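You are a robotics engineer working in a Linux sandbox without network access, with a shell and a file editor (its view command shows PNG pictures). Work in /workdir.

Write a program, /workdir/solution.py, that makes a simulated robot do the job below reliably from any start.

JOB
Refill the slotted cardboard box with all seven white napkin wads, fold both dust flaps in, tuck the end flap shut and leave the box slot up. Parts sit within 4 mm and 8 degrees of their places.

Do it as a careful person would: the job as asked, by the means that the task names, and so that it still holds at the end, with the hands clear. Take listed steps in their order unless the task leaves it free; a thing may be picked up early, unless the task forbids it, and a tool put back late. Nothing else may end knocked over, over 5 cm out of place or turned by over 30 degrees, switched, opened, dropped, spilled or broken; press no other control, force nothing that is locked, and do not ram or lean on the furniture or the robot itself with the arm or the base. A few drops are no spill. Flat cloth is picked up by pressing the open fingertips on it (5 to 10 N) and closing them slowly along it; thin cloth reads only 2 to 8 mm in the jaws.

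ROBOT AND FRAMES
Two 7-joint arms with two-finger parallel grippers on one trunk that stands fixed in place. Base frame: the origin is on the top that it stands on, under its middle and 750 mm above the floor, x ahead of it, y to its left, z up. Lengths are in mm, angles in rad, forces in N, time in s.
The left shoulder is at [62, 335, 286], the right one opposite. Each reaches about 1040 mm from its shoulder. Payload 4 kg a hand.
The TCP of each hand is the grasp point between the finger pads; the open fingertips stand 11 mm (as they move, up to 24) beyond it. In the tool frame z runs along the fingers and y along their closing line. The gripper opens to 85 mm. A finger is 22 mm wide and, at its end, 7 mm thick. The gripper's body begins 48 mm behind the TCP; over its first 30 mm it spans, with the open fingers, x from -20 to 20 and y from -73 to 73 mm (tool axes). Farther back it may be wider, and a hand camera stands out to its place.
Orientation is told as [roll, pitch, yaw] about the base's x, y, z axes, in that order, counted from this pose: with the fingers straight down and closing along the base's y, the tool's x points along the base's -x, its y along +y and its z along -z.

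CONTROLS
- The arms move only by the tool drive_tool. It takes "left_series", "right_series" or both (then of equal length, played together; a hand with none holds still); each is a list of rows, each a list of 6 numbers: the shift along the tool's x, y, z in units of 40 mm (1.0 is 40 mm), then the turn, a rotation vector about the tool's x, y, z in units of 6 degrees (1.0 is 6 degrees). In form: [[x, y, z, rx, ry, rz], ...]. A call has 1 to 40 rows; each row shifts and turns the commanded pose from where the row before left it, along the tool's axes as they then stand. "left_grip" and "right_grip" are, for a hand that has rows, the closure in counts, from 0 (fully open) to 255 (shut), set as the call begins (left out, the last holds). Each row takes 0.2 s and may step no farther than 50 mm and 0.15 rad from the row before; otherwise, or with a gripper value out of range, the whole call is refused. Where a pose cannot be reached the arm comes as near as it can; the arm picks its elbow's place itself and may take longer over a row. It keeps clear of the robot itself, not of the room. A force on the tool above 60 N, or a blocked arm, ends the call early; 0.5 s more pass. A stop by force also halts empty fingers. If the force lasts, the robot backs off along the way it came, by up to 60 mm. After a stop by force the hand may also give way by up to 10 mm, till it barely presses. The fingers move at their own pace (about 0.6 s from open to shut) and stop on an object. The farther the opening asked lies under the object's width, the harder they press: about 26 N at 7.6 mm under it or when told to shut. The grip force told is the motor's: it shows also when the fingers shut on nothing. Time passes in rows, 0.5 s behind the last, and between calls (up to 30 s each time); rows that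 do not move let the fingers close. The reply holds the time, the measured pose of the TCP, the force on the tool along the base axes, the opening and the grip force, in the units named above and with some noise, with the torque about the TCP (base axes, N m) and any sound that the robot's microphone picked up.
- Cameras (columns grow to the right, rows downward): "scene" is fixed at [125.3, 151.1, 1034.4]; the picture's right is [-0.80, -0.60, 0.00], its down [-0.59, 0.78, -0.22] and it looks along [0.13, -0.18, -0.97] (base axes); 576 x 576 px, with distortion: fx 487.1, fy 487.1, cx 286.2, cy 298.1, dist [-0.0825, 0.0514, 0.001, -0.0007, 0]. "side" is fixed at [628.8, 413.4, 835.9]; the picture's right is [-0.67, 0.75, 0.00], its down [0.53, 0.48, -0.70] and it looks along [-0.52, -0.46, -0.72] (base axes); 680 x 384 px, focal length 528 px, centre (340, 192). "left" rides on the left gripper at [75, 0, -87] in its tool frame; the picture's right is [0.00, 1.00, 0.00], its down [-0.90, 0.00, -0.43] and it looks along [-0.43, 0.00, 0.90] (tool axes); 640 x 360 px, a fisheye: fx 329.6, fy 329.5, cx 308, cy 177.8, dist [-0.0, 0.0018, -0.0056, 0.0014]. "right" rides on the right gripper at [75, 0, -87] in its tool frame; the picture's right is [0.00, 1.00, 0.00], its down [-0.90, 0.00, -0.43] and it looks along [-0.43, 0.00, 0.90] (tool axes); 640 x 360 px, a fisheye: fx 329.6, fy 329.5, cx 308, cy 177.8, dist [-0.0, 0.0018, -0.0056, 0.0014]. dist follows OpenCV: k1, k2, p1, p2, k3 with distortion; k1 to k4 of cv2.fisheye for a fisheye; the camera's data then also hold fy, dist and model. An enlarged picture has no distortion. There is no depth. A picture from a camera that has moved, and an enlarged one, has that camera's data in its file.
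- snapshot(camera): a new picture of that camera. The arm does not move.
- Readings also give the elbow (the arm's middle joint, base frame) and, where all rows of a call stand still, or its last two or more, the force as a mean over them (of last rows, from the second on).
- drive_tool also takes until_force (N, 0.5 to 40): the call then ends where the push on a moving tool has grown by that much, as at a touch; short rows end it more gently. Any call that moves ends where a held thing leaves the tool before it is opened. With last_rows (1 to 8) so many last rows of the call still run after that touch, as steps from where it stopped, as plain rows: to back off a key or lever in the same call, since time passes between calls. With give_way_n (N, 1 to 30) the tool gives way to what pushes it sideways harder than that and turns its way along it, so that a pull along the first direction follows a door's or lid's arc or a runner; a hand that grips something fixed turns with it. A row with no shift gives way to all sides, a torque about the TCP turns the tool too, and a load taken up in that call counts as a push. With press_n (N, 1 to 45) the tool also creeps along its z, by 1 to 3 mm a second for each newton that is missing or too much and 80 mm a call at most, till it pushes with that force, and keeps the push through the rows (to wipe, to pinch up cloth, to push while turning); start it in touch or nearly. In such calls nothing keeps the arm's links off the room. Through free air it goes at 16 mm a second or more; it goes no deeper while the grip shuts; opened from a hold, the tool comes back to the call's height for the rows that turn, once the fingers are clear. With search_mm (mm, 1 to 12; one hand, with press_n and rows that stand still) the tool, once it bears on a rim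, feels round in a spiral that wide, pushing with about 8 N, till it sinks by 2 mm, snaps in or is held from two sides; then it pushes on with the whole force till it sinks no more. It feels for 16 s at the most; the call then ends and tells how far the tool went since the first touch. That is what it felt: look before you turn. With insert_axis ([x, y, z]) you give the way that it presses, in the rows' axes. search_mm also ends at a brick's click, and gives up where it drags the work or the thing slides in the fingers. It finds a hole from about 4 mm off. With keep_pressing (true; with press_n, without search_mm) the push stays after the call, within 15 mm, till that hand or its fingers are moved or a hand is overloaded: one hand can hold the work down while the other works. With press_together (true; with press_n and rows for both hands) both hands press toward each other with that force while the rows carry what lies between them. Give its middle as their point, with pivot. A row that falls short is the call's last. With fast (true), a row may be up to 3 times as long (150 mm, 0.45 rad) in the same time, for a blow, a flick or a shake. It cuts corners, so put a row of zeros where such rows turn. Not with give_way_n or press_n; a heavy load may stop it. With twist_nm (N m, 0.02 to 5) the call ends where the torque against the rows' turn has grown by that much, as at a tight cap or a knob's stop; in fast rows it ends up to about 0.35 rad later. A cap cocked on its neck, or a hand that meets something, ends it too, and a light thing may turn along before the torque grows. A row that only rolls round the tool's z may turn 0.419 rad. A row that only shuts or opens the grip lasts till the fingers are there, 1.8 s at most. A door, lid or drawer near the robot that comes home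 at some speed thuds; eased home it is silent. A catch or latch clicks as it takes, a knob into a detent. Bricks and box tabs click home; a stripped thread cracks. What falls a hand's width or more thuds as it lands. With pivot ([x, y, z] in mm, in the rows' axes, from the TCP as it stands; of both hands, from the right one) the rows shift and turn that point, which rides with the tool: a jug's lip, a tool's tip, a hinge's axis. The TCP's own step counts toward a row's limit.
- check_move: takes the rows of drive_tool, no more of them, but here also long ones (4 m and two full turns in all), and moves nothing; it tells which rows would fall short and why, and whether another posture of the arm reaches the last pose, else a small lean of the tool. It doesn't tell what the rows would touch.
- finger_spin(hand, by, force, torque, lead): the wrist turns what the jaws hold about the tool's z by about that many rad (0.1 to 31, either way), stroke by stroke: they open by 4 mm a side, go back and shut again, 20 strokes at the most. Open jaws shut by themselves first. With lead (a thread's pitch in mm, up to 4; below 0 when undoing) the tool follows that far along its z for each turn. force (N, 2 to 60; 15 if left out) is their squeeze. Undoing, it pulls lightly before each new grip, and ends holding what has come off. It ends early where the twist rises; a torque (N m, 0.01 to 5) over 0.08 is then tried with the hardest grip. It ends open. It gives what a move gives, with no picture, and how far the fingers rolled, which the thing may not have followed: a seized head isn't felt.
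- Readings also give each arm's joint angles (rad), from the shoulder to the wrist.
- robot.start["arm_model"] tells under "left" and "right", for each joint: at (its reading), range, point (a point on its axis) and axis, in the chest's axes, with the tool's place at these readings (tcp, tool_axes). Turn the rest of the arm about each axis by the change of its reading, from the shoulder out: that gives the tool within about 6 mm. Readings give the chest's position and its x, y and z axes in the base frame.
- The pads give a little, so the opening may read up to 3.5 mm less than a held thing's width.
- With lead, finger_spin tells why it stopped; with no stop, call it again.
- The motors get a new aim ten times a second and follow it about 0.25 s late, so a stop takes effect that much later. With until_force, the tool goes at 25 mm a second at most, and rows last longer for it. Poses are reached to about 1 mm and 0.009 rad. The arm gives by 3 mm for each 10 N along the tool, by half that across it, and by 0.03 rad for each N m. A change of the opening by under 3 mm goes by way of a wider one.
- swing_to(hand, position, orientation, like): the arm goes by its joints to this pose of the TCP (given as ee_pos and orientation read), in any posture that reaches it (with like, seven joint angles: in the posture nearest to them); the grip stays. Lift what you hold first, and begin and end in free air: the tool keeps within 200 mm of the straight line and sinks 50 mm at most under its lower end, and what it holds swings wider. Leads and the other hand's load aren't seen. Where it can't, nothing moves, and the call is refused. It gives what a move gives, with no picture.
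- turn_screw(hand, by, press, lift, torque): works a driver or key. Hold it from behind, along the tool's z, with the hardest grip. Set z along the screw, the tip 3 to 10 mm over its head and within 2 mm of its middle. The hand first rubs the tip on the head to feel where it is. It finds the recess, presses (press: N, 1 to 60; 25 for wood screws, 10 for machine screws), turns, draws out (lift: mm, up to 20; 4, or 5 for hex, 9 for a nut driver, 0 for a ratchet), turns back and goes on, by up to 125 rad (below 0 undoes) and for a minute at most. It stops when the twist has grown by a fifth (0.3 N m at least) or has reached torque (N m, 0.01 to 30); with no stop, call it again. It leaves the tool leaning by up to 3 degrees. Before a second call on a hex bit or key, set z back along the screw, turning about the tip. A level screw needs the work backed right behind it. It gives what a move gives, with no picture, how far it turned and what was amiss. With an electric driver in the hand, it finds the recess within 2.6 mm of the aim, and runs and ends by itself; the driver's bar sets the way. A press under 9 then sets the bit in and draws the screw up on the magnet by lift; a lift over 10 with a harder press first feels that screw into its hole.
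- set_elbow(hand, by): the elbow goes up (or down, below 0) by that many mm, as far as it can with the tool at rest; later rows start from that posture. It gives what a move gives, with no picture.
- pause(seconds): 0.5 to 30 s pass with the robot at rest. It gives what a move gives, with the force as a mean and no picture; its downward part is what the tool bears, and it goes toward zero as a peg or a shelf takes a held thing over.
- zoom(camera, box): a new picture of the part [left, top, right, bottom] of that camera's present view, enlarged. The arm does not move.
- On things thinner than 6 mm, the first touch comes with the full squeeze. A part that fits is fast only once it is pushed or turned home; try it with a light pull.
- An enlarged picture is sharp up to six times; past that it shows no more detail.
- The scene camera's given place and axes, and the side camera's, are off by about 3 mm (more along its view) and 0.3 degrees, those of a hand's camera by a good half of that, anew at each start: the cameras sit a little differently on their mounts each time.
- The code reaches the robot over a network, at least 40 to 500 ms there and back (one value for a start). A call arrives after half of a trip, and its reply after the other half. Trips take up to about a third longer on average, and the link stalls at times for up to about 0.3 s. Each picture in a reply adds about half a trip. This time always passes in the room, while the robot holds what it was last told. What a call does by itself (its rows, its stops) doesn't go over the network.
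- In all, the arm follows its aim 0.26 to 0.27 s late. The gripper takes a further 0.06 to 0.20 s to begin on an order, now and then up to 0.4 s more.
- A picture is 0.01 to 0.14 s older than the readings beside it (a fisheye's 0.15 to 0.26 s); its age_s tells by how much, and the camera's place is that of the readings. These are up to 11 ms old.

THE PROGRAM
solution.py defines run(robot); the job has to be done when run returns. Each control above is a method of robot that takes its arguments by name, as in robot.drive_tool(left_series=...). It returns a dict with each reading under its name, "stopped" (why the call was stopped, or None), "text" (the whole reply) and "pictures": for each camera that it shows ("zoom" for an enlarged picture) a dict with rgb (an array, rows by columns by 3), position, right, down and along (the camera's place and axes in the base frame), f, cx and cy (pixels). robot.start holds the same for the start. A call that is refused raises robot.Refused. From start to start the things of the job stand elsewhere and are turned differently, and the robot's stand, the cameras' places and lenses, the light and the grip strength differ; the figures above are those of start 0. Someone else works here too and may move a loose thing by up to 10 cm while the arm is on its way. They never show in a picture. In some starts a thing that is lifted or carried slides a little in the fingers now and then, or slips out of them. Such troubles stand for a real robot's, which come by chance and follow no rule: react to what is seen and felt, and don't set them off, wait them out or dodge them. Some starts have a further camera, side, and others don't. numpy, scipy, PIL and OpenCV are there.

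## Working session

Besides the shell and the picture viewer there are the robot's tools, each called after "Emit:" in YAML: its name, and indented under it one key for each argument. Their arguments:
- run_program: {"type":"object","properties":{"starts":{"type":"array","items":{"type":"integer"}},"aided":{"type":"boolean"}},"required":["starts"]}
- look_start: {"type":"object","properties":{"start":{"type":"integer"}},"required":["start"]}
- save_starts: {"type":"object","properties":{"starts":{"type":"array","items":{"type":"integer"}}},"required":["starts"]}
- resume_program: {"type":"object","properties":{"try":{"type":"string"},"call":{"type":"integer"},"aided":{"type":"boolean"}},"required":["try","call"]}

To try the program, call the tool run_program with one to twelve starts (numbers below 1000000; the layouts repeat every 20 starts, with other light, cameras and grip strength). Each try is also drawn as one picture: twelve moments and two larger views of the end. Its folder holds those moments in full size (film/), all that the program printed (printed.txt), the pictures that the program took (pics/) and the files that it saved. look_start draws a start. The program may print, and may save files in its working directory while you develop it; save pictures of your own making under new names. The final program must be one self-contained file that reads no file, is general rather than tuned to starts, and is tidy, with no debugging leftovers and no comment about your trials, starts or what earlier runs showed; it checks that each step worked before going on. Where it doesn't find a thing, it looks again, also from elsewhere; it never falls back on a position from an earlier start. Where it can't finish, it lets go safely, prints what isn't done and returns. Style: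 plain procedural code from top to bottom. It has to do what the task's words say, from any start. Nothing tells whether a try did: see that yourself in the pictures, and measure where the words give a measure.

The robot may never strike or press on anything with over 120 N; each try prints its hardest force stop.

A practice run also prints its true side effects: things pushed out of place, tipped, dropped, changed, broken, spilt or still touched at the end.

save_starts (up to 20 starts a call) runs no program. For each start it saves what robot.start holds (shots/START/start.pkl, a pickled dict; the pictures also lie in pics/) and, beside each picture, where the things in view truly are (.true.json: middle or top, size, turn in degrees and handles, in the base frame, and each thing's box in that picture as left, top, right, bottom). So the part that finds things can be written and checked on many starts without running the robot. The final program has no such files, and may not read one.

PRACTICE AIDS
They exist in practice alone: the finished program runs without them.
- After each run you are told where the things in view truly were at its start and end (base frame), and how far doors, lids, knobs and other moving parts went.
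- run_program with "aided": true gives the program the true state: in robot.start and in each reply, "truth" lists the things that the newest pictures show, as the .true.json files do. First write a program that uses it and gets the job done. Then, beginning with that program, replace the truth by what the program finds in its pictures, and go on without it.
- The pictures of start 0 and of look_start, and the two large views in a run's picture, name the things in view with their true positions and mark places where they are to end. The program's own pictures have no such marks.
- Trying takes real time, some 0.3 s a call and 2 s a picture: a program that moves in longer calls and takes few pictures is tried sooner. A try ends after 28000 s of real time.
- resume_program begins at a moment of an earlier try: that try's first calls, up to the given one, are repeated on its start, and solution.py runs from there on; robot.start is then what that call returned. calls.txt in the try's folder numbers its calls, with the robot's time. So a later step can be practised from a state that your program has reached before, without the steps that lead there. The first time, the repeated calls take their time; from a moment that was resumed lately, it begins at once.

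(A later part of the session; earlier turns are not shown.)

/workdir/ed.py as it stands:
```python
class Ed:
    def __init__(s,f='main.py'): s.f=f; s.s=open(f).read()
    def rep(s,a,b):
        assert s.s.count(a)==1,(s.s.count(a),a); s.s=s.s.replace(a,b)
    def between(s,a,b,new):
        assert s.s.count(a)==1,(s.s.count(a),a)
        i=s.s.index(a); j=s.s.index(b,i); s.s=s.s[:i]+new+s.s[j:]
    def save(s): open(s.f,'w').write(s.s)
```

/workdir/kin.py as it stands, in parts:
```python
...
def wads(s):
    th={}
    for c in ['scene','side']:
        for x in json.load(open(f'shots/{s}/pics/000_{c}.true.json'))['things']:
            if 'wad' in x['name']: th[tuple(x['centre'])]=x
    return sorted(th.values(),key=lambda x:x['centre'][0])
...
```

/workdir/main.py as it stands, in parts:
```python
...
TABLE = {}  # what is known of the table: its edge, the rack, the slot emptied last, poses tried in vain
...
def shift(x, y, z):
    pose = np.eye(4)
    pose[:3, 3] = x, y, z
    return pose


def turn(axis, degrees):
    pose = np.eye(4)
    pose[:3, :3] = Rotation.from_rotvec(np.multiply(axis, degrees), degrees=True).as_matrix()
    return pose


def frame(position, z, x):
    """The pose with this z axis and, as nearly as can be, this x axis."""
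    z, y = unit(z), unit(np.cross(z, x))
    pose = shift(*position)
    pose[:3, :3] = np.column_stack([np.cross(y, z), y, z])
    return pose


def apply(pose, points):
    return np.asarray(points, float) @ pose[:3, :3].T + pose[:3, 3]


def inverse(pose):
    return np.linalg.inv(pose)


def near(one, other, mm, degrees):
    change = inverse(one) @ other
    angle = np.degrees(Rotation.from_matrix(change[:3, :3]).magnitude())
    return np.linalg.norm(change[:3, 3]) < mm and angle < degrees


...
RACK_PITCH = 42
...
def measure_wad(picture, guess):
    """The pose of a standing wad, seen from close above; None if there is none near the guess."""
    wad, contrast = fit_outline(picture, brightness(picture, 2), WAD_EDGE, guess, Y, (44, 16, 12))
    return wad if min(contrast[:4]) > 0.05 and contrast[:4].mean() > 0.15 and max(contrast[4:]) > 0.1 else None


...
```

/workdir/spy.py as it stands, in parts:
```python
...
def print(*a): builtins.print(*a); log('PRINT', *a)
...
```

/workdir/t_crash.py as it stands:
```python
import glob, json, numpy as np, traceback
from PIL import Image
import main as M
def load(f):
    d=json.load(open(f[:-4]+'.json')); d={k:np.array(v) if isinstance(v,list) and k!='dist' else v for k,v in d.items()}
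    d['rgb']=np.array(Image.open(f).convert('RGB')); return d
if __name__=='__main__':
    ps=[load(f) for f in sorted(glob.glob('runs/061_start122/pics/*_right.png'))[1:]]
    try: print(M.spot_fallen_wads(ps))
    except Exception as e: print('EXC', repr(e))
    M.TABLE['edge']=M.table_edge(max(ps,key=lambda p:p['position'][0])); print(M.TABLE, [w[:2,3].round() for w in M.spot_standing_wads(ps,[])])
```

Emit:
run_program:
  starts: [142,148,149,150,151,152,153,154,155,156]

```text
start 142: the program ran to its end; ended at 590 s after 283 calls; force stops 0; side effects: none; picture: runs/062_start142/film.png
truly, at the start (base frame, mm): slotted cardboard box middle [180.0, 80.0, 41.0], turned 88.0 degrees; white napkin wad middle [394.0, -223.0, 61.0], turned 86.0 degrees; white napkin wad middle [352.0, -220.0, 61.0], turned 86.0 degrees; white napkin wad middle [310.0, -217.0, 61.0], turned 86.0 degrees; white napkin wad middle [268.0, -214.0, 61.0], turned 86.0 degrees; white napkin wad middle [226.0, -211.0, 61.0], turned 86.0 degrees; white napkin wad middle [184.0, -208.0, 61.0], turned 86.0 degrees; white napkin wad middle [143.0, -205.0, 61.0], turned 86.0 degrees; front dust flap middle [243.0, -28.0, 39.0], turned to 111.0 degrees (shut 0.0, open 120.0)
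truly, at the end (base frame, mm): slotted cardboard box middle [181.0, 84.0, 41.0], turned 88.0 degrees; white napkin wad middle [184.0, 97.0, 6.0], turned -92.0 degrees; white napkin wad middle [173.0, 97.0, 15.0], turned -92.0 degrees; white napkin wad middle [190.0, 96.0, 23.0], turned -92.0 degrees; white napkin wad middle [173.0, 97.0, 31.0], turned -92.0 degrees; white napkin wad middle [179.0, 97.0, 40.0], turned -92.0 degrees; white napkin wad middle [190.0, 96.0, 48.0], turned -92.0 degrees; white napkin wad middle [190.0, 96.0, 57.0], turned -92.0 degrees; tuck tab middle [178.0, 2.0, 79.0], turned to 3.1 degrees (shut 0.0, open 80.0); box end flap middle [178.0, -7.0, 42.0], turned to -0.0 degrees (shut 0.0, open 90.0); front dust flap middle [221.0, -6.0, 39.0], turned to 1.5 degrees (shut 0.0, open 120.0); rear dust flap middle [134.0, -3.0, 39.0], turned to 1.5 degrees (shut 0.0, open 120.0); wooden peg rack middle [269.0, -214.0, 28.0], turned 88.0 degrees; artificial rose bunch middle [-156.0, 195.0, 129.0], turned 90.0 degrees; flower pot middle [-178.0, 172.0, 40.0], turned 102.0 degrees
truly, parts that move: front dust flap turns from 0 (shut) to 120 (open) degrees: 111 at the start, 0.1 to 126.3 on the way, 1.5 at the end; box end flap turns from 0 (shut) to 90 (open) degrees: 61.4 at the start, -0 to 75 on the way, -0 at the end; tuck tab turns from 0 (shut) to 80 (open) degrees: 45 at the start, -11.4 to 45 on the way, 3.1 at the end; rear dust flap turns from 0 (shut) to 120 (open) degrees: 111.1 at the start, 1 to 128.2 on the way, 1.5 at the end
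The box is filled, shut and lies slot up.

start 148: the program ran to its end; ended at 608 s after 281 calls; force stops 0; side effects: none; picture: runs/062_start148/film.png
truly, at the start (base frame, mm): slotted cardboard box middle [180.0, 80.0, 41.0], turned 88.0 degrees; white napkin wad middle [401.0, -240.0, 61.0], turned 80.0 degrees; white napkin wad middle [360.0, -233.0, 61.0], turned 80.0 degrees; white napkin wad middle [318.0, -226.0, 61.0], turned 80.0 degrees; white napkin wad middle [277.0, -219.0, 61.0], turned 80.0 degrees; white napkin wad middle [235.0, -212.0, 61.0], turned 80.0 degrees; white napkin wad middle [194.0, -205.0, 61.0], turned 80.0 degrees; white napkin wad middle [153.0, -198.0, 61.0], turned 80.0 degrees; wooden peg rack middle [277.0, -219.0, 28.0], turned 80.0 degrees; front dust flap middle [243.0, -28.0, 39.0], turned to 111.0 degrees (shut 0.0, open 120.0); tuck tab middle [174.0, -79.0, 46.0], turned to 45.0 degrees (shut 0.0, open 80.0)
truly, at the end (base frame, mm): slotted cardboard box middle [181.0, 81.0, 41.0], turned 88.0 degrees; white napkin wad middle [185.0, 94.0, 6.0], turned -92.0 degrees; white napkin wad middle [185.0, 94.0, 15.0], turned -92.0 degrees; white napkin wad middle [173.0, 94.0, 23.0], turned -92.0 degrees; white napkin wad middle [182.0, 94.0, 31.0], turned -92.0 degrees; white napkin wad middle [184.0, 94.0, 57.0], turned 88.0 degrees; white napkin wad middle [189.0, 94.0, 40.0], turned -92.0 degrees; white napkin wad middle [187.0, 94.0, 48.0], turned -92.0 degrees; tuck tab middle [178.0, -1.0, 79.0], turned to 3.1 degrees (shut 0.0, open 80.0); box end flap middle [177.0, -10.0, 42.0], turned to -0.0 degrees (shut 0.0, open 90.0); front dust flap middle [221.0, -9.0, 39.0],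 turned to 1.5 degrees (shut 0.0, open 120.0); rear dust flap middle [134.0, -6.0, 39.0], turned to 1.5 degrees (shut 0.0, open 120.0); wooden peg rack middle [286.0, -221.0, 28.0], turned 82.0 degrees; artificial rose bunch middle [-156.0, 195.0, 129.0], turned 90.0 degrees; flower pot middle [-178.0, 172.0, 40.0], turned 102.0 degrees
truly, parts that move: front dust flap turns from 0 (shut) to 120 (open) degrees: 111 at the start, 0.9 to 111 on the way, 1.5 at the end; tuck tab turns from 0 (shut) to 80 (open) degrees: 45 at the start, -18.9 to 45 on the way, 3.1 at the end; box end flap turns from 0 (shut) to 90 (open) degrees: 61.4 at the start, -0 to 75 on the way, -0 at the end; rear dust flap turns from 0 (shut) to 120 (open) degrees: 111.1 at the start, -1.8 to 111.1 on the way, 1.5 at the end
The box is filled, shut and lies slot up.

start 149: the program ran to its end; ended at 457 s after 238 calls; force stops 0; side effects: none; picture: runs/062_start149/film.png
truly, at the start (base frame, mm): slotted cardboard box middle [230.0, 30.0, 41.0], turned 88.0 degrees; white napkin wad middle [416.0, -321.0, 61.0], turned 66.0 degrees; white napkin wad middle [377.0, -304.0, 61.0], turned 66.0 degrees; white napkin wad middle [339.0, -287.0, 61.0], turned 66.0 degrees; white napkin wad middle [300.0, -270.0, 61.0], turned 66.0 degrees; white napkin wad middle [262.0, -253.0, 61.0], turned 66.0 degrees; white napkin wad middle [224.0, -236.0, 61.0], turned 66.0 degrees; white napkin wad middle [185.0, -219.0, 61.0], turned 66.0 degrees; front dust flap middle [294.0, -78.0, 39.0], turned to 111.0 degrees (shut 0.0, open 120.0); tuck tab middle [224.0, -128.0, 46.0], turned to 45.0 degrees (shut 0.0, open 80.0); wooden peg rack middle [300.0, -270.0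, 28.0], turned 66.0 degrees; box end flap middle [226.0, -94.0, 20.0], turned to 61.4 degrees (shut 0.0, open 90.0)
truly, at the end (base frame, mm): slotted cardboard box middle [230.0, 32.0, 41.0], turned 88.0 degrees; white napkin wad middle [222.0, 45.0, 6.0], turned -92.0 degrees; white napkin wad middle [222.0, 45.0, 15.0], turned -92.0 degrees; white napkin wad middle [227.0, 45.0, 23.0], turned -92.0 degrees; white napkin wad middle [239.0, 45.0, 31.0], turned -92.0 degrees; white napkin wad middle [239.0, 45.0, 40.0], turned -92.0 degrees; white napkin wad middle [221.0, 45.0, 48.0], turned -92.0 degrees; white napkin wad middle [239.0, 45.0, 57.0], turned -92.0 degrees; tuck tab middle [227.0, -50.0, 79.0], turned to 3.1 degrees (shut 0.0, open 80.0); box end flap middle [227.0, -58.0, 42.0], turned to -0.0 degrees (shut 0.0, open 90.0); front dust flap middle [270.0, -58.0, 39.0], turned to 1.5 degrees (shut 0.0, open 120.0); rear dust flap middle [183.0, -55.0, 39.0], turned to 1.5 degrees (shut 0.0, open 120.0); wooden peg rack middle [315.0, -277.0, 28.0], turned 67.0 degrees; artificial rose bunch middle [-106.0, 145.0, 129.0], turned 90.0 degrees; flower pot middle [-128.0, 122.0, 40.0], turned 102.0 degrees
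truly, parts that move: front dust flap turns from 0 (shut) to 120 (open) degrees: 111 at the start, 1.2 to 111 on the way, 1.5 at the end; tuck tab turns from 0 (shut) to 80 (open) degrees: 45 at the start, -21.1 to 45 on the way, 3.1 at the end; box end flap turns from 0 (shut) to 90 (open) degrees: 61.4 at the start, -0 to 75 on the way, -0 at the end; rear dust flap turns from 0 (shut) to 120 (open) degrees: 111.1 at the start, 1.5 to 111.1 on the way, 1.5 at the end
The box is filled, shut and lies slot up.

start 150: the program ran to its end; ended at 432 s after 207 calls; force stops 0; side effects: none; picture: runs/062_start150/film.png
truly, at the start (base frame, mm): slotted cardboard box middle [180.0, 80.0, 41.0], turned 88.0 degrees; white napkin wad middle [400.0, -278.0, 61.0], turned 78.0 degrees; white napkin wad middle [359.0, -269.0, 61.0], turned 78.0 degrees; white napkin wad middle [318.0, -261.0, 61.0], turned 78.0 degrees; white napkin wad middle [277.0, -252.0, 61.0], turned 78.0 degrees; white napkin wad middle [236.0, -244.0, 61.0], turned 78.0 degrees; white napkin wad middle [195.0, -235.0, 61.0], turned 78.0 degrees; white napkin wad middle [153.0, -227.0, 61.0], turned 78.0 degrees; front dust flap middle [243.0, -28.0, 39.0], turned to 111.0 degrees (shut 0.0, open 120.0); wooden peg rack middle [277.0, -252.0, 28.0], turned 78.0 degrees; tuck tab middle [174.0, -79.0, 46.0], turned to 45.0 degrees (shut 0.0, open 80.0)
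truly, at the end (base frame, mm): slotted cardboard box middle [181.0, 81.0, 41.0], turned 88.0 degrees; white napkin wad middle [173.0, 95.0, 6.0], turned -92.0 degrees; white napkin wad middle [191.0, 94.0, 15.0], turned -92.0 degrees; white napkin wad middle [182.0, 94.0, 23.0], turned -92.0 degrees; white napkin wad middle [181.0, 94.0, 31.0], turned -92.0 degrees; white napkin wad middle [183.0, 94.0, 40.0], turned -92.0 degrees; white napkin wad middle [188.0, 94.0, 48.0], turned -92.0 degrees; white napkin wad middle [187.0, 94.0, 57.0], turned -92.0 degrees; tuck tab middle [178.0, -1.0, 79.0], turned to 3.1 degrees (shut 0.0, open 80.0); box end flap middle [177.0, -9.0, 42.0], turned to -0.0 degrees (shut 0.0, open 90.0); front dust flap middle [221.0, -9.0, 39.0], turned to 1.5 degrees (shut 0.0, open 120.0); rear dust flap middle [134.0, -5.0, 39.0], turned to 1.5 degrees (shut 0.0, open 120.0); wooden peg rack middle [285.0, -254.0, 28.0], turned 80.0 degrees; artificial rose bunch middle [-156.0, 195.0, 129.0], turned 90.0 degrees; flower pot middle [-178.0, 172.0, 40.0], turned 102.0 degrees
truly, parts that move: front dust flap turns from 0 (shut) to 120 (open) degrees: 111 at the start, -0.1 to 111 on the way, 1.5 at the end; tuck tab turns from 0 (shut) to 80 (open) degrees: 45 at the start, -20.5 to 45 on the way, 3.1 at the end; box end flap turns from 0 (shut) to 90 (open) degrees: 61.4 at the start, -0 to 75.1 on the way, -0 at the end; rear dust flap turns from 0 (shut) to 120 (open) degrees: 111.1 at the start, -3.7 to 111.1 on the way, 1.5 at the end
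The box is filled, shut and lies slot up.

start 151: the program ran to its end; ended at 424 s after 198 calls; force stops 0; side effects: none; picture: runs/062_start151/film.png
truly, at the start (base frame, mm): slotted cardboard box middle [180.0, 81.0, 41.0], turned 88.0 degrees; white napkin wad middle [397.0, -166.0, 61.0], turned 87.0 degrees; white napkin wad middle [355.0, -164.0, 61.0], turned 87.0 degrees; white napkin wad middle [313.0, -161.0, 61.0], turned 87.0 degrees; white napkin wad middle [271.0, -159.0, 61.0], turned 87.0 degrees; white napkin wad middle [229.0, -156.0, 61.0], turned 87.0 degrees; white napkin wad middle [187.0, -154.0, 61.0], turned 87.0 degrees; white napkin wad middle [145.0, -153.0, 61.0], turned 87.0 degrees; front dust flap middle [244.0, -27.0, 39.0], turned to 111.5 degrees (shut 0.0, open 120.0); tuck tab middle [174.0, -77.0, 47.0], turned to 42.2 degrees (shut 0.0, open 80.0); box end flap middle [175.0, -44.0, 21.0], turned to 60.7 degrees (shut 0.0, open 90.0); wooden peg rack middle [271.0, -159.0, 28.0], turned 87.0 degrees; rear dust flap middle [109.0, -22.0, 39.0], turned to 111.5 degrees (shut 0.0, open 120.0)
truly, at the end (base frame, mm): slotted cardboard box middle [179.0, 81.0, 41.0], turned 88.0 degrees; white napkin wad middle [174.0, 94.0, 6.0], turned -92.0 degrees; white napkin wad middle [173.0, 94.0, 15.0], turned -92.0 degrees; white napkin wad middle [177.0, 94.0, 23.0], turned -92.0 degrees; white napkin wad middle [183.0, 94.0, 31.0], turned -92.0 degrees; white napkin wad middle [181.0, 94.0, 40.0], turned -92.0 degrees; white napkin wad middle [186.0, 94.0, 48.0], turned -92.0 degrees; white napkin wad middle [187.0, 94.0, 57.0], turned -92.0 degrees; tuck tab middle [176.0, -1.0, 79.0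], turned to 3.1 degrees (shut 0.0, open 80.0); front dust flap middle [219.0, -9.0, 39.0], turned to 1.5 degrees (shut 0.0, open 120.0); box end flap middle [176.0, -9.0, 42.0], turned to -0.0 degrees (shut 0.0, open 90.0); rear dust flap middle [132.0, -6.0, 39.0], turned to 1.5 degrees (shut 0.0, open 120.0); wooden peg rack middle [267.0, -159.0, 28.0], turned 88.0 degrees; artificial rose bunch middle [-157.0, 195.0, 129.0], turned 90.0 degrees; flower pot middle [-178.0, 172.0, 40.0], turned 102.0 degrees
truly, parts that move: front dust flap turns from 0 (shut) to 120 (open) degrees: 111.5 at the start, -4.5 to 111.5 on the way, 1.5 at the end; tuck tab turns from 0 (shut) to 80 (open) degrees: 42.2 at the start, -12.5 to 44.9 on the way, 3.1 at the end; box end flap turns from 0 (shut) to 90 (open) degrees: 60.7 at the start, -0 to 75 on the way, -0 at the end; rear dust flap turns from 0 (shut) to 120 (open) degrees: 111.5 at the start, 0.5 to 111.5 on the way, 1.5 at the end
The box is filled, shut and lies slot up.

start 152: the program ran to its end; ended at 427 s after 208 calls; force stops 0; side effects: none; picture: runs/062_start152/film.png
truly, at the start (base frame, mm): slotted cardboard box middle [230.0, 30.0, 41.0], turned 88.0 degrees; white napkin wad middle [444.0, -231.0, 61.0], turned 108.0 degrees; white napkin wad middle [404.0, -243.0, 61.0], turned 108.0 degrees; white napkin wad middle [364.0, -256.0, 61.0], turned 108.0 degrees; white napkin wad middle [324.0, -269.0, 61.0], turned 108.0 degrees; white napkin wad middle [284.0, -282.0, 61.0], turned 108.0 degrees; white napkin wad middle [244.0, -295.0, 61.0], turned 108.0 degrees; white napkin wad middle [204.0, -307.0, 61.0], turned 108.0 degrees; front dust flap middle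 [293.0, -78.0, 39.0], turned to 111.0 degrees (shut 0.0, open 120.0); tuck tab middle [224.0, -129.0, 46.0], turned to 45.0 degrees (shut 0.0, open 80.0); box end flap middle [225.0, -94.0, 20.0], turned to 61.4 degrees (shut 0.0, open 90.0)
truly, at the end (base frame, mm): slotted cardboard box middle [230.0, 34.0, 41.0], turned 88.0 degrees; white napkin wad middle [222.0, 47.0, 6.0], turned -92.0 degrees; white napkin wad middle [222.0, 47.0, 15.0], turned -92.0 degrees; white napkin wad middle [222.0, 47.0, 23.0], turned -92.0 degrees; white napkin wad middle [226.0, 47.0, 31.0], turned -92.0 degrees; white napkin wad middle [237.0, 47.0, 40.0], turned -92.0 degrees; white napkin wad middle [224.0, 47.0, 48.0], turned -92.0 degrees; white napkin wad middle [238.0, 47.0, 57.0], turned -92.0 degrees; tuck tab middle [227.0, -48.0, 79.0], turned to 3.1 degrees (shut 0.0, open 80.0); box end flap middle [227.0, -57.0, 42.0], turned to -0.0 degrees (shut 0.0, open 90.0); front dust flap middle [270.0, -56.0, 39.0], turned to 1.5 degrees (shut 0.0, open 120.0); rear dust flap middle [183.0, -53.0, 39.0], turned to 1.5 degrees (shut 0.0, open 120.0); wooden peg rack middle [326.0, -268.0, 28.0], turned 108.0 degrees; artificial rose bunch middle [-106.0, 145.0, 129.0], turned 90.0 degrees; flower pot middle [-128.0, 122.0, 40.0], turned 102.0 degrees
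truly, parts that move: front dust flap turns from 0 (shut) to 120 (open) degrees: 111 at the start, 0.8 to 111 on the way, 1.5 at the end; tuck tab turns from 0 (shut) to 80 (open) degrees: 45 at the start, -13.4 to 45 on the way, 3.1 at the end; box end flap turns from 0 (shut) to 90 (open) degrees: 61.4 at the start, -0 to 75 on the way, -0 at the end; rear dust flap turns from 0 (shut) to 120 (open) degrees: 111.1 at the start, 1.5 to 111.1 on the way, 1.5 at the end
The box is filled, shut and lies slot up.

start 153: the program ran to its end; ended at 411 s after 202 calls; force stops 0; side effects: none; picture: runs/062_start153/film.png
truly, at the start (base frame, mm): slotted cardboard box middle [180.0, 80.0, 41.0], turned 88.0 degrees; white napkin wad middle [390.0, -168.0, 61.0], turned 88.0 degrees; white napkin wad middle [348.0, -167.0, 61.0], turned 88.0 degrees; white napkin wad middle [306.0, -166.0, 61.0], turned 88.0 degrees; white napkin wad middle [264.0, -164.0, 61.0], turned 88.0 degrees; white napkin wad middle [222.0, -163.0, 61.0], turned 88.0 degrees; white napkin wad middle [180.0, -162.0, 61.0], turned 88.0 degrees; white napkin wad middle [138.0, -160.0, 61.0], turned 88.0 degrees; front dust flap middle [243.0, -28.0, 39.0], turned to 111.0 degrees (shut 0.0, open 120.0); wooden peg rack middle [264.0, -164.0, 28.0], turned 88.0 degrees; tuck tab middle [174.0, -79.0, 46.0], turned to 45.0 degrees (shut 0.0, open 80.0); box end flap middle [175.0, -44.0, 20.0], turned to 61.4 degrees (shut 0.0, open 90.0); rear dust flap middle [109.0, -23.0, 39.0], turned to 111.1 degrees (shut 0.0, open 120.0)
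truly, at the end (base frame, mm): slotted cardboard box middle [180.0, 81.0, 41.0], turned 88.0 degrees; white napkin wad middle [187.0, 94.0, 6.0], turned -92.0 degrees; white napkin wad middle [181.0, 94.0, 15.0], turned -92.0 degrees; white napkin wad middle [189.0, 94.0, 23.0], turned -92.0 degrees; white napkin wad middle [189.0, 94.0, 31.0], turned -92.0 degrees; white napkin wad middle [187.0, 94.0, 40.0], turned -92.0 degrees; white napkin wad middle [188.0, 94.0, 48.0], turned -92.0 degrees; white napkin wad middle [186.0, 94.0, 57.0], turned -92.0 degrees; tuck tab middle [177.0, -1.0, 79.0], turned to 3.1 degrees (shut 0.0, open 80.0); box end flap middle [176.0, -9.0, 42.0], turned to -0.0 degrees (shut 0.0, open 90.0); front dust flap middle [220.0, -8.0, 39.0], turned to 1.5 degrees (shut 0.0, open 120.0); rear dust flap middle [133.0, -5.0, 39.0], turned to 1.5 degrees (shut 0.0, open 120.0); wooden peg rack middle [274.0, -164.0, 28.0], turned 88.0 degrees; artificial rose bunch middle [-156.0, 195.0, 129.0], turned 90.0 degrees; flower pot middle [-178.0, 172.0, 40.0], turned 102.0 degrees
truly, parts that move: front dust flap turns from 0 (shut) to 120 (open) degrees: 111 at the start, 1.5 to 111 on the way, 1.5 at the end; tuck tab turns from 0 (shut) to 80 (open) degrees: 45 at the start, -10.3 to 45 on the way, 3.1 at the end; box end flap turns from 0 (shut) to 90 (open) degrees: 61.4 at the start, -0 to 75 on the way, -0 at the end; rear dust flap turns from 0 (shut) to 120 (open) degrees: 111.1 at the start, -6 to 111.1 on the way, 1.5 at the end
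The box is filled, shut and lies slot up.

start 154: the program ran to its end; ended at 529 s after 206 calls; force stops 0; side effects: none; picture: runs/062_start154/film.png
truly, at the start (base frame, mm): slotted cardboard box middle [230.0, 30.0, 41.0], turned 88.0 degrees; white napkin wad middle [439.0, -238.0, 61.0], turned 101.0 degrees; white napkin wad middle [398.0, -246.0, 61.0], turned 101.0 degrees; white napkin wad middle [357.0, -254.0, 61.0], turned 101.0 degrees; white napkin wad middle [315.0, -261.0, 61.0], turned 101.0 degrees; white napkin wad middle [274.0, -269.0, 61.0], turned 101.0 degrees; white napkin wad middle [233.0, -277.0, 61.0], turned 101.0 degrees; white napkin wad middle [191.0, -285.0, 61.0], turned 101.0 degrees; front dust flap middle [293.0, -78.0, 39.0], turned to 111.0 degrees (shut 0.0, open 120.0); tuck tab middle [224.0, -129.0, 46.0], turned to 45.0 degrees (shut 0.0, open 80.0); box end flap middle [225.0, -94.0, 20.0], turned to 61.4 degrees (shut 0.0, open 90.0)
truly, at the end (base frame, mm): slotted cardboard box middle [229.0, 32.0, 41.0], turned 88.0 degrees; white napkin wad middle [234.0, 45.0, 6.0], turned -92.0 degrees; white napkin wad middle [221.0, 46.0, 15.0], turned -92.0 degrees; white napkin wad middle [232.0, 45.0, 23.0], turned -92.0 degrees; white napkin wad middle [236.0, 45.0, 31.0], turned -92.0 degrees; white napkin wad middle [239.0, 45.0, 40.0], turned -92.0 degrees; white napkin wad middle [234.0, 45.0, 48.0], turned -92.0 degrees; white napkin wad middle [225.0, 45.0, 57.0], turned -92.0 degrees; tuck tab middle [226.0, -50.0, 79.0], turned to 3.1 degrees (shut 0.0, open 80.0); box end flap middle [226.0, -58.0, 42.0], turned to -0.0 degrees (shut 0.0, open 90.0); front dust flap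 middle [269.0, -58.0, 39.0], turned to 1.5 degrees (shut 0.0, open 120.0); rear dust flap middle [182.0, -54.0, 39.0], turned to 1.5 degrees (shut 0.0, open 120.0); wooden peg rack middle [309.0, -263.0, 28.0], turned 103.0 degrees; artificial rose bunch middle [-106.0, 145.0, 129.0], turned 90.0 degrees; flower pot middle [-128.0, 122.0, 40.0], turned 102.0 degrees
truly, parts that move: front dust flap turns from 0 (shut) to 120 (open) degrees: 111 at the start, 1 to 111 on the way, 1.5 at the end; tuck tab turns from 0 (shut) to 80 (open) degrees: 45 at the start, -18.1 to 45 on the way, 3.1 at the end; box end flap turns from 0 (shut) to 90 (open) degrees: 61.4 at the start, -0 to 75 on the way, -0 at the end; rear dust flap turns from 0 (shut) to 120 (open) degrees: 111.1 at the start, 1.5 to 111.1 on the way, 1.5 at the end
The box is filled, shut and lies slot up.

start 155: the program ran to its end; ended at 419 s after 201 calls; force stops 0; side effects: none; picture: runs/062_start155/film.png
truly, at the start (base frame, mm): slotted cardboard box middle [180.0, 80.0, 41.0], turned 88.0 degrees; white napkin wad middle [400.0, -298.0, 61.0], turned 70.0 degrees; white napkin wad middle [361.0, -283.0, 61.0], turned 70.0 degrees; white napkin wad middle [322.0, -269.0, 61.0], turned 70.0 degrees; white napkin wad middle [282.0, -254.0, 61.0], turned 70.0 degrees; white napkin wad middle [243.0, -240.0, 61.0], turned 70.0 degrees; white napkin wad middle [203.0, -225.0, 61.0], turned 70.0 degrees; white napkin wad middle [164.0, -211.0, 61.0], turned 70.0 degrees; wooden peg rack middle [282.0, -254.0, 28.0], turned 70.0 degrees; front dust flap middle [243.0, -28.0, 39.0], turned to 111.0 degrees (shut 0.0, open 120.0); tuck tab middle [174.0, -78.0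, 46.0], turned to 45.0 degrees (shut 0.0, open 80.0)
truly, at the end (base frame, mm): slotted cardboard box middle [180.0, 83.0, 41.0], turned 88.0 degrees; white napkin wad middle [190.0, 96.0, 6.0], turned -92.0 degrees; white napkin wad middle [172.0, 96.0, 15.0], turned -92.0 degrees; white napkin wad middle [190.0, 96.0, 23.0], turned -92.0 degrees; white napkin wad middle [180.0, 96.0, 31.0], turned -92.0 degrees; white napkin wad middle [187.0, 96.0, 40.0], turned -92.0 degrees; white napkin wad middle [186.0, 96.0, 48.0], turned -92.0 degrees; white napkin wad middle [186.0, 96.0, 57.0], turned -92.0 degrees; tuck tab middle [177.0, 1.0, 79.0], turned to 3.1 degrees (shut 0.0, open 80.0); box end flap middle [177.0, -7.0, 42.0], turned to -0.0 degrees (shut 0.0, open 90.0); rear dust flap middle [134.0, -3.0, 39.0], turned to 1.5 degrees (shut 0.0, open 120.0); wooden peg rack middle [270.0, -250.0, 28.0], turned 72.0 degrees; artificial rose bunch middle [-157.0, 195.0, 129.0], turned 90.0 degrees; flower pot middle [-178.0, 172.0, 40.0], turned 102.0 degrees
truly, parts that move: front dust flap turns from 0 (shut) to 120 (open) degrees: 111 at the start, 1.5 to 111 on the way, 1.5 at the end; tuck tab turns from 0 (shut) to 80 (open) degrees: 45 at the start, -12.4 to 45 on the way, 3.1 at the end; box end flap turns from 0 (shut) to 90 (open) degrees: 61.4 at the start, -0 to 75 on the way, -0 at the end; rear dust flap turns from 0 (shut) to 120 (open) degrees: 111.1 at the start, 1.5 to 111.1 on the way, 1.5 at the end
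The box is filled, shut and lies slot up.

start 156: the program ran to its end; ended at 494 s after 201 calls; force stops 0; side effects: none; picture: runs/062_start156/film.png
truly, at the start (base frame, mm): slotted cardboard box middle [180.0, 80.0, 41.0], turned 88.0 degrees; white napkin wad middle [406.0, -270.0, 61.0], turned 75.0 degrees; white napkin wad middle [366.0, -259.0, 61.0], turned 75.0 degrees; white napkin wad middle [325.0, -248.0, 61.0], turned 75.0 degrees; white napkin wad middle [285.0, -237.0, 61.0], turned 75.0 degrees; white napkin wad middle [244.0, -226.0, 61.0], turned 75.0 degrees; white napkin wad middle [204.0, -215.0, 61.0], turned 75.0 degrees; white napkin wad middle [163.0, -204.0, 61.0], turned 75.0 degrees; front dust flap middle [243.0, -28.0, 39.0], turned to 111.0 degrees (shut 0.0, open 120.0); wooden peg rack middle [285.0, -237.0, 28.0], turned 75.0 degrees
truly, at the end (base frame, mm): slotted cardboard box middle [180.0, 81.0, 41.0], turned 88.0 degrees; white napkin wad middle [182.0, 94.0, 6.0], turned -92.0 degrees; white napkin wad middle [171.0, 95.0, 15.0], turned -92.0 degrees; white napkin wad middle [189.0, 94.0, 23.0], turned -92.0 degrees; white napkin wad middle [188.0, 94.0, 31.0], turned -92.0 degrees; white napkin wad middle [187.0, 94.0, 40.0], turned -92.0 degrees; white napkin wad middle [179.0, 94.0, 48.0], turned -92.0 degrees; white napkin wad middle [188.0, 94.0, 57.0], turned -92.0 degrees; tuck tab middle [177.0, -1.0, 79.0], turned to 3.1 degrees (shut 0.0, open 80.0); box end flap middle [177.0, -9.0, 42.0], turned to -0.0 degrees (shut 0.0, open 90.0); front dust flap middle [220.0, -8.0, 39.0], turned to 1.5 degrees (shut 0.0, open 120.0); rear dust flap middle [133.0, -5.0, 39.0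], turned to 1.5 degrees (shut 0.0, open 120.0); wooden peg rack middle [310.0, -244.0, 28.0], turned 74.0 degrees; artificial rose bunch middle [-156.0, 195.0, 129.0], turned 90.0 degrees; flower pot middle [-178.0, 172.0, 40.0], turned 102.0 degrees
truly, parts that move: front dust flap turns from 0 (shut) to 120 (open) degrees: 111 at the start, 1.5 to 111 on the way, 1.5 at the end; box end flap turns from 0 (shut) to 90 (open) degrees: 61.4 at the start, -0 to 75 on the way, -0 at the end; tuck tab turns from 0 (shut) to 80 (open) degrees: 45 at the start, -18.7 to 45 on the way, 3.1 at the end; rear dust flap turns from 0 (shut) to 120 (open) degrees: 111.1 at the start, 1.5 to 111.1 on the way, 1.5 at the end
The box is filled, shut and lies slot up.
```

```bash
cd /workdir && cat > t_drag.py <<'E'
import glob, numpy as np
from main import *
from t_crash import load
# start: first wad x, y, yaw, rack start, rack end
T={'062_start142':(394,-223,86,(268,-214),(269,-214)),'062_start149':(416,-321,66,(300,-270),(315,-277)),'062_start150':(400,-278,78,(277,-252),(285,-254)),
'062_start151':(397,-166,87,(271,-159),(267,-159)),'062_start152':(444,-231,108,(324,-269),(326,-268)),'062_start153':(390,-168,88,(264,-164),(274,-164)),
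'062_start154':(439,-238,101,(315,-261),(309,-263)),'062_start155':(400,-298,70,(282,-254),(270,-250)),'062_start156':(406,-270,75,(285,-237),(310,-244)),
'061_start127':(457,-179,97,(332,-194),(349,-192)),'061_start124':(399,-204,89,(273,-202),(265,-201)),'061_start120':(388,-145,92,(262,-149),(264,-149))}
for r,(x,y,yaw,a,b) in T.items():
    w0=shift(x,y,61)@turn(Z,yaw)@turn(X,90); n=w0[:3,2]; out=[]; ms=[]
    for f in sorted(glob.glob('runs/'+r+'/pics/*_right.png'))[8:]:
        p=load(f)
        if not (280<p['position'][2]<305 and p['position'][1]<-40): continue
        k=apply(inverse(w0),p['position'])[2]
        w=measure_wad(p,w0@shift(0,0,k))
        if w is not None: ms.append(w); out.append(apply(inverse(w0),w[:3,3])[2])
    steps=[apply(inverse(u),v[:3,3])[2]+42 for u,v in zip(ms,ms[1:])]
    print(r[-3:],'first error %.1f'%out[0],'rack moved %.0f'%(np.subtract(b,a)@n[:2]),'steps',np.round(steps,1))
E
python3 t_drag.py 2>&1 | tail -14; grep -n "MOUNT" main.py
```

```text
142 first error -0.5 rack moved 1 steps [ 0.1 -0.4  2.3 -2.5  0.2  1.6]
149 first error 1.2 rack moved 17 steps [ 0.3  3.5  2.2  2.3  0.8  1.7 44.5]
150 first error 1.2 rack moved 8 steps [0.9 0.  2.2 0.5 1.1 1.8]
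151 first error -1.2 rack moved -4 steps [-0.3 -1.7 -2.   0.9 -0.4 -0.6]
152 first error 0.3 rack moved 2 steps [ 0.5 -0.2 -0.   0.3  0.9  0.6]
153 first error 1.5 rack moved 10 steps [2.1 0.5 2.6 1.2 1.5 1.4]
154 first error -1.0 rack moved -6 steps [-1.2 -0.9 -1.2 -0.2 42.  -1.3 -1.2]
155 first error -1.5 rack moved -13 steps [-1.5 -1.4 -3.2 -1.7 -2.  -1.  41.4]
156 first error 3.7 rack moved 26 steps [ 4.   3.4  2.5  3.9 42.1  4.6  3.9]
127 first error 1.9 rack moved 17 steps [2.5 1.9 2.8 2.4 2.4 2.6]
124 first error -1.2 rack moved -8 steps [-1.4 -1.4 -0.5 -1.8 -1.8 -0.2]
120 first error -0.4 rack moved 2 steps [-0.3  0.1  0.5  0.5 -0.5  0.3]
22:MOUNT = {}  # how far a hand's camera sits off its given place, in the tool's axes
249:    if camera in MOUNT:
250:        return {**picture, 'position': picture['position'] + tool(camera)[:3, :3] @ MOUNT[camera]}
573:    MOUNT['left'] = least_squares(lambda off: slopes @ off - shifts, np.zeros(3), loss='cauchy', f_scale=0.5).x
585:        if 'left' not in MOUNT:
```

```bash
cd /workdir && python3 - <<'E'
from ed import Ed
e=Ed()
e.rep('''def find_wad(robot, wads):
''','''def aim_at(wad):
    """Where to pinch this wad. A pinch that is off drags the rack along, so each wad tells how far off the last was."""
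    aim = TABLE.get('aim', 0)
    if 'slot' in TABLE:
        expected = TABLE['slot'] @ shift(0, 0, -RACK_PITCH)
        if near(wad, expected, 8, 3):
            TABLE['aim'] = aim = np.clip(aim - apply(inverse(expected), wad[:3, 3])[2], -4, 4)
    TABLE['slot'] = wad
    return wad @ shift(0, 0, aim)


def find_wad(robot, wads):
''')
e.rep('''            TABLE['slot'] = wads.pop(0)
            return wad
''','''            return aim_at(wads.pop(0))
''')
e.save()
E
awk 'length>120' main.py; grep -n -A22 '^def find_wad' main.py; cp main.py main_v12.py; cp main.py solution.py; python3 -c "import solution"
```

```text
715:def find_wad(robot, wads):
716-    """Leave the right hand above the next standing wad and give its pose, or None. Keeps the list up to date."""
717-    for _ in range(10):
718-        if not wads:
719-            break
720-        guess = wads[0]
721-        hover = guess @ shift(10, 75, 0) @ WAD_GRIP
722-        way = [hover] if near(hover, tool('right'), 100, 30) else [shift(0, 0, 40) @ hover, hover]
723-        wad = measure_wad(look(robot, 'right'), guess) if move(robot, 'right', way, gap=24, rest=2) else None
724-        if wad is None:
725-            TABLE['tried in vain'].append(wads.pop(0) @ WAD_GRIP)
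726-            continue
727-        wads[:] = [wad @ inverse(guess) @ other for other in wads]
728-        if near(wad, guess, 12, 3) and abs(apply(inverse(guess), wad[:3, 3])[2]) < 5:
729-            if len(wads) > 1 or 'rack' not in TABLE:
730-                TABLE['rack'] = wads[-1] @ shift(0, 53 - WAD_TOP, 3 * RACK_PITCH) @ turn(X, -90)
731-            return aim_at(wads.pop(0))
732-    return None
733-
734-
735-def holds_wad():
736-    return 4 < opening('right') < 12
737-
```

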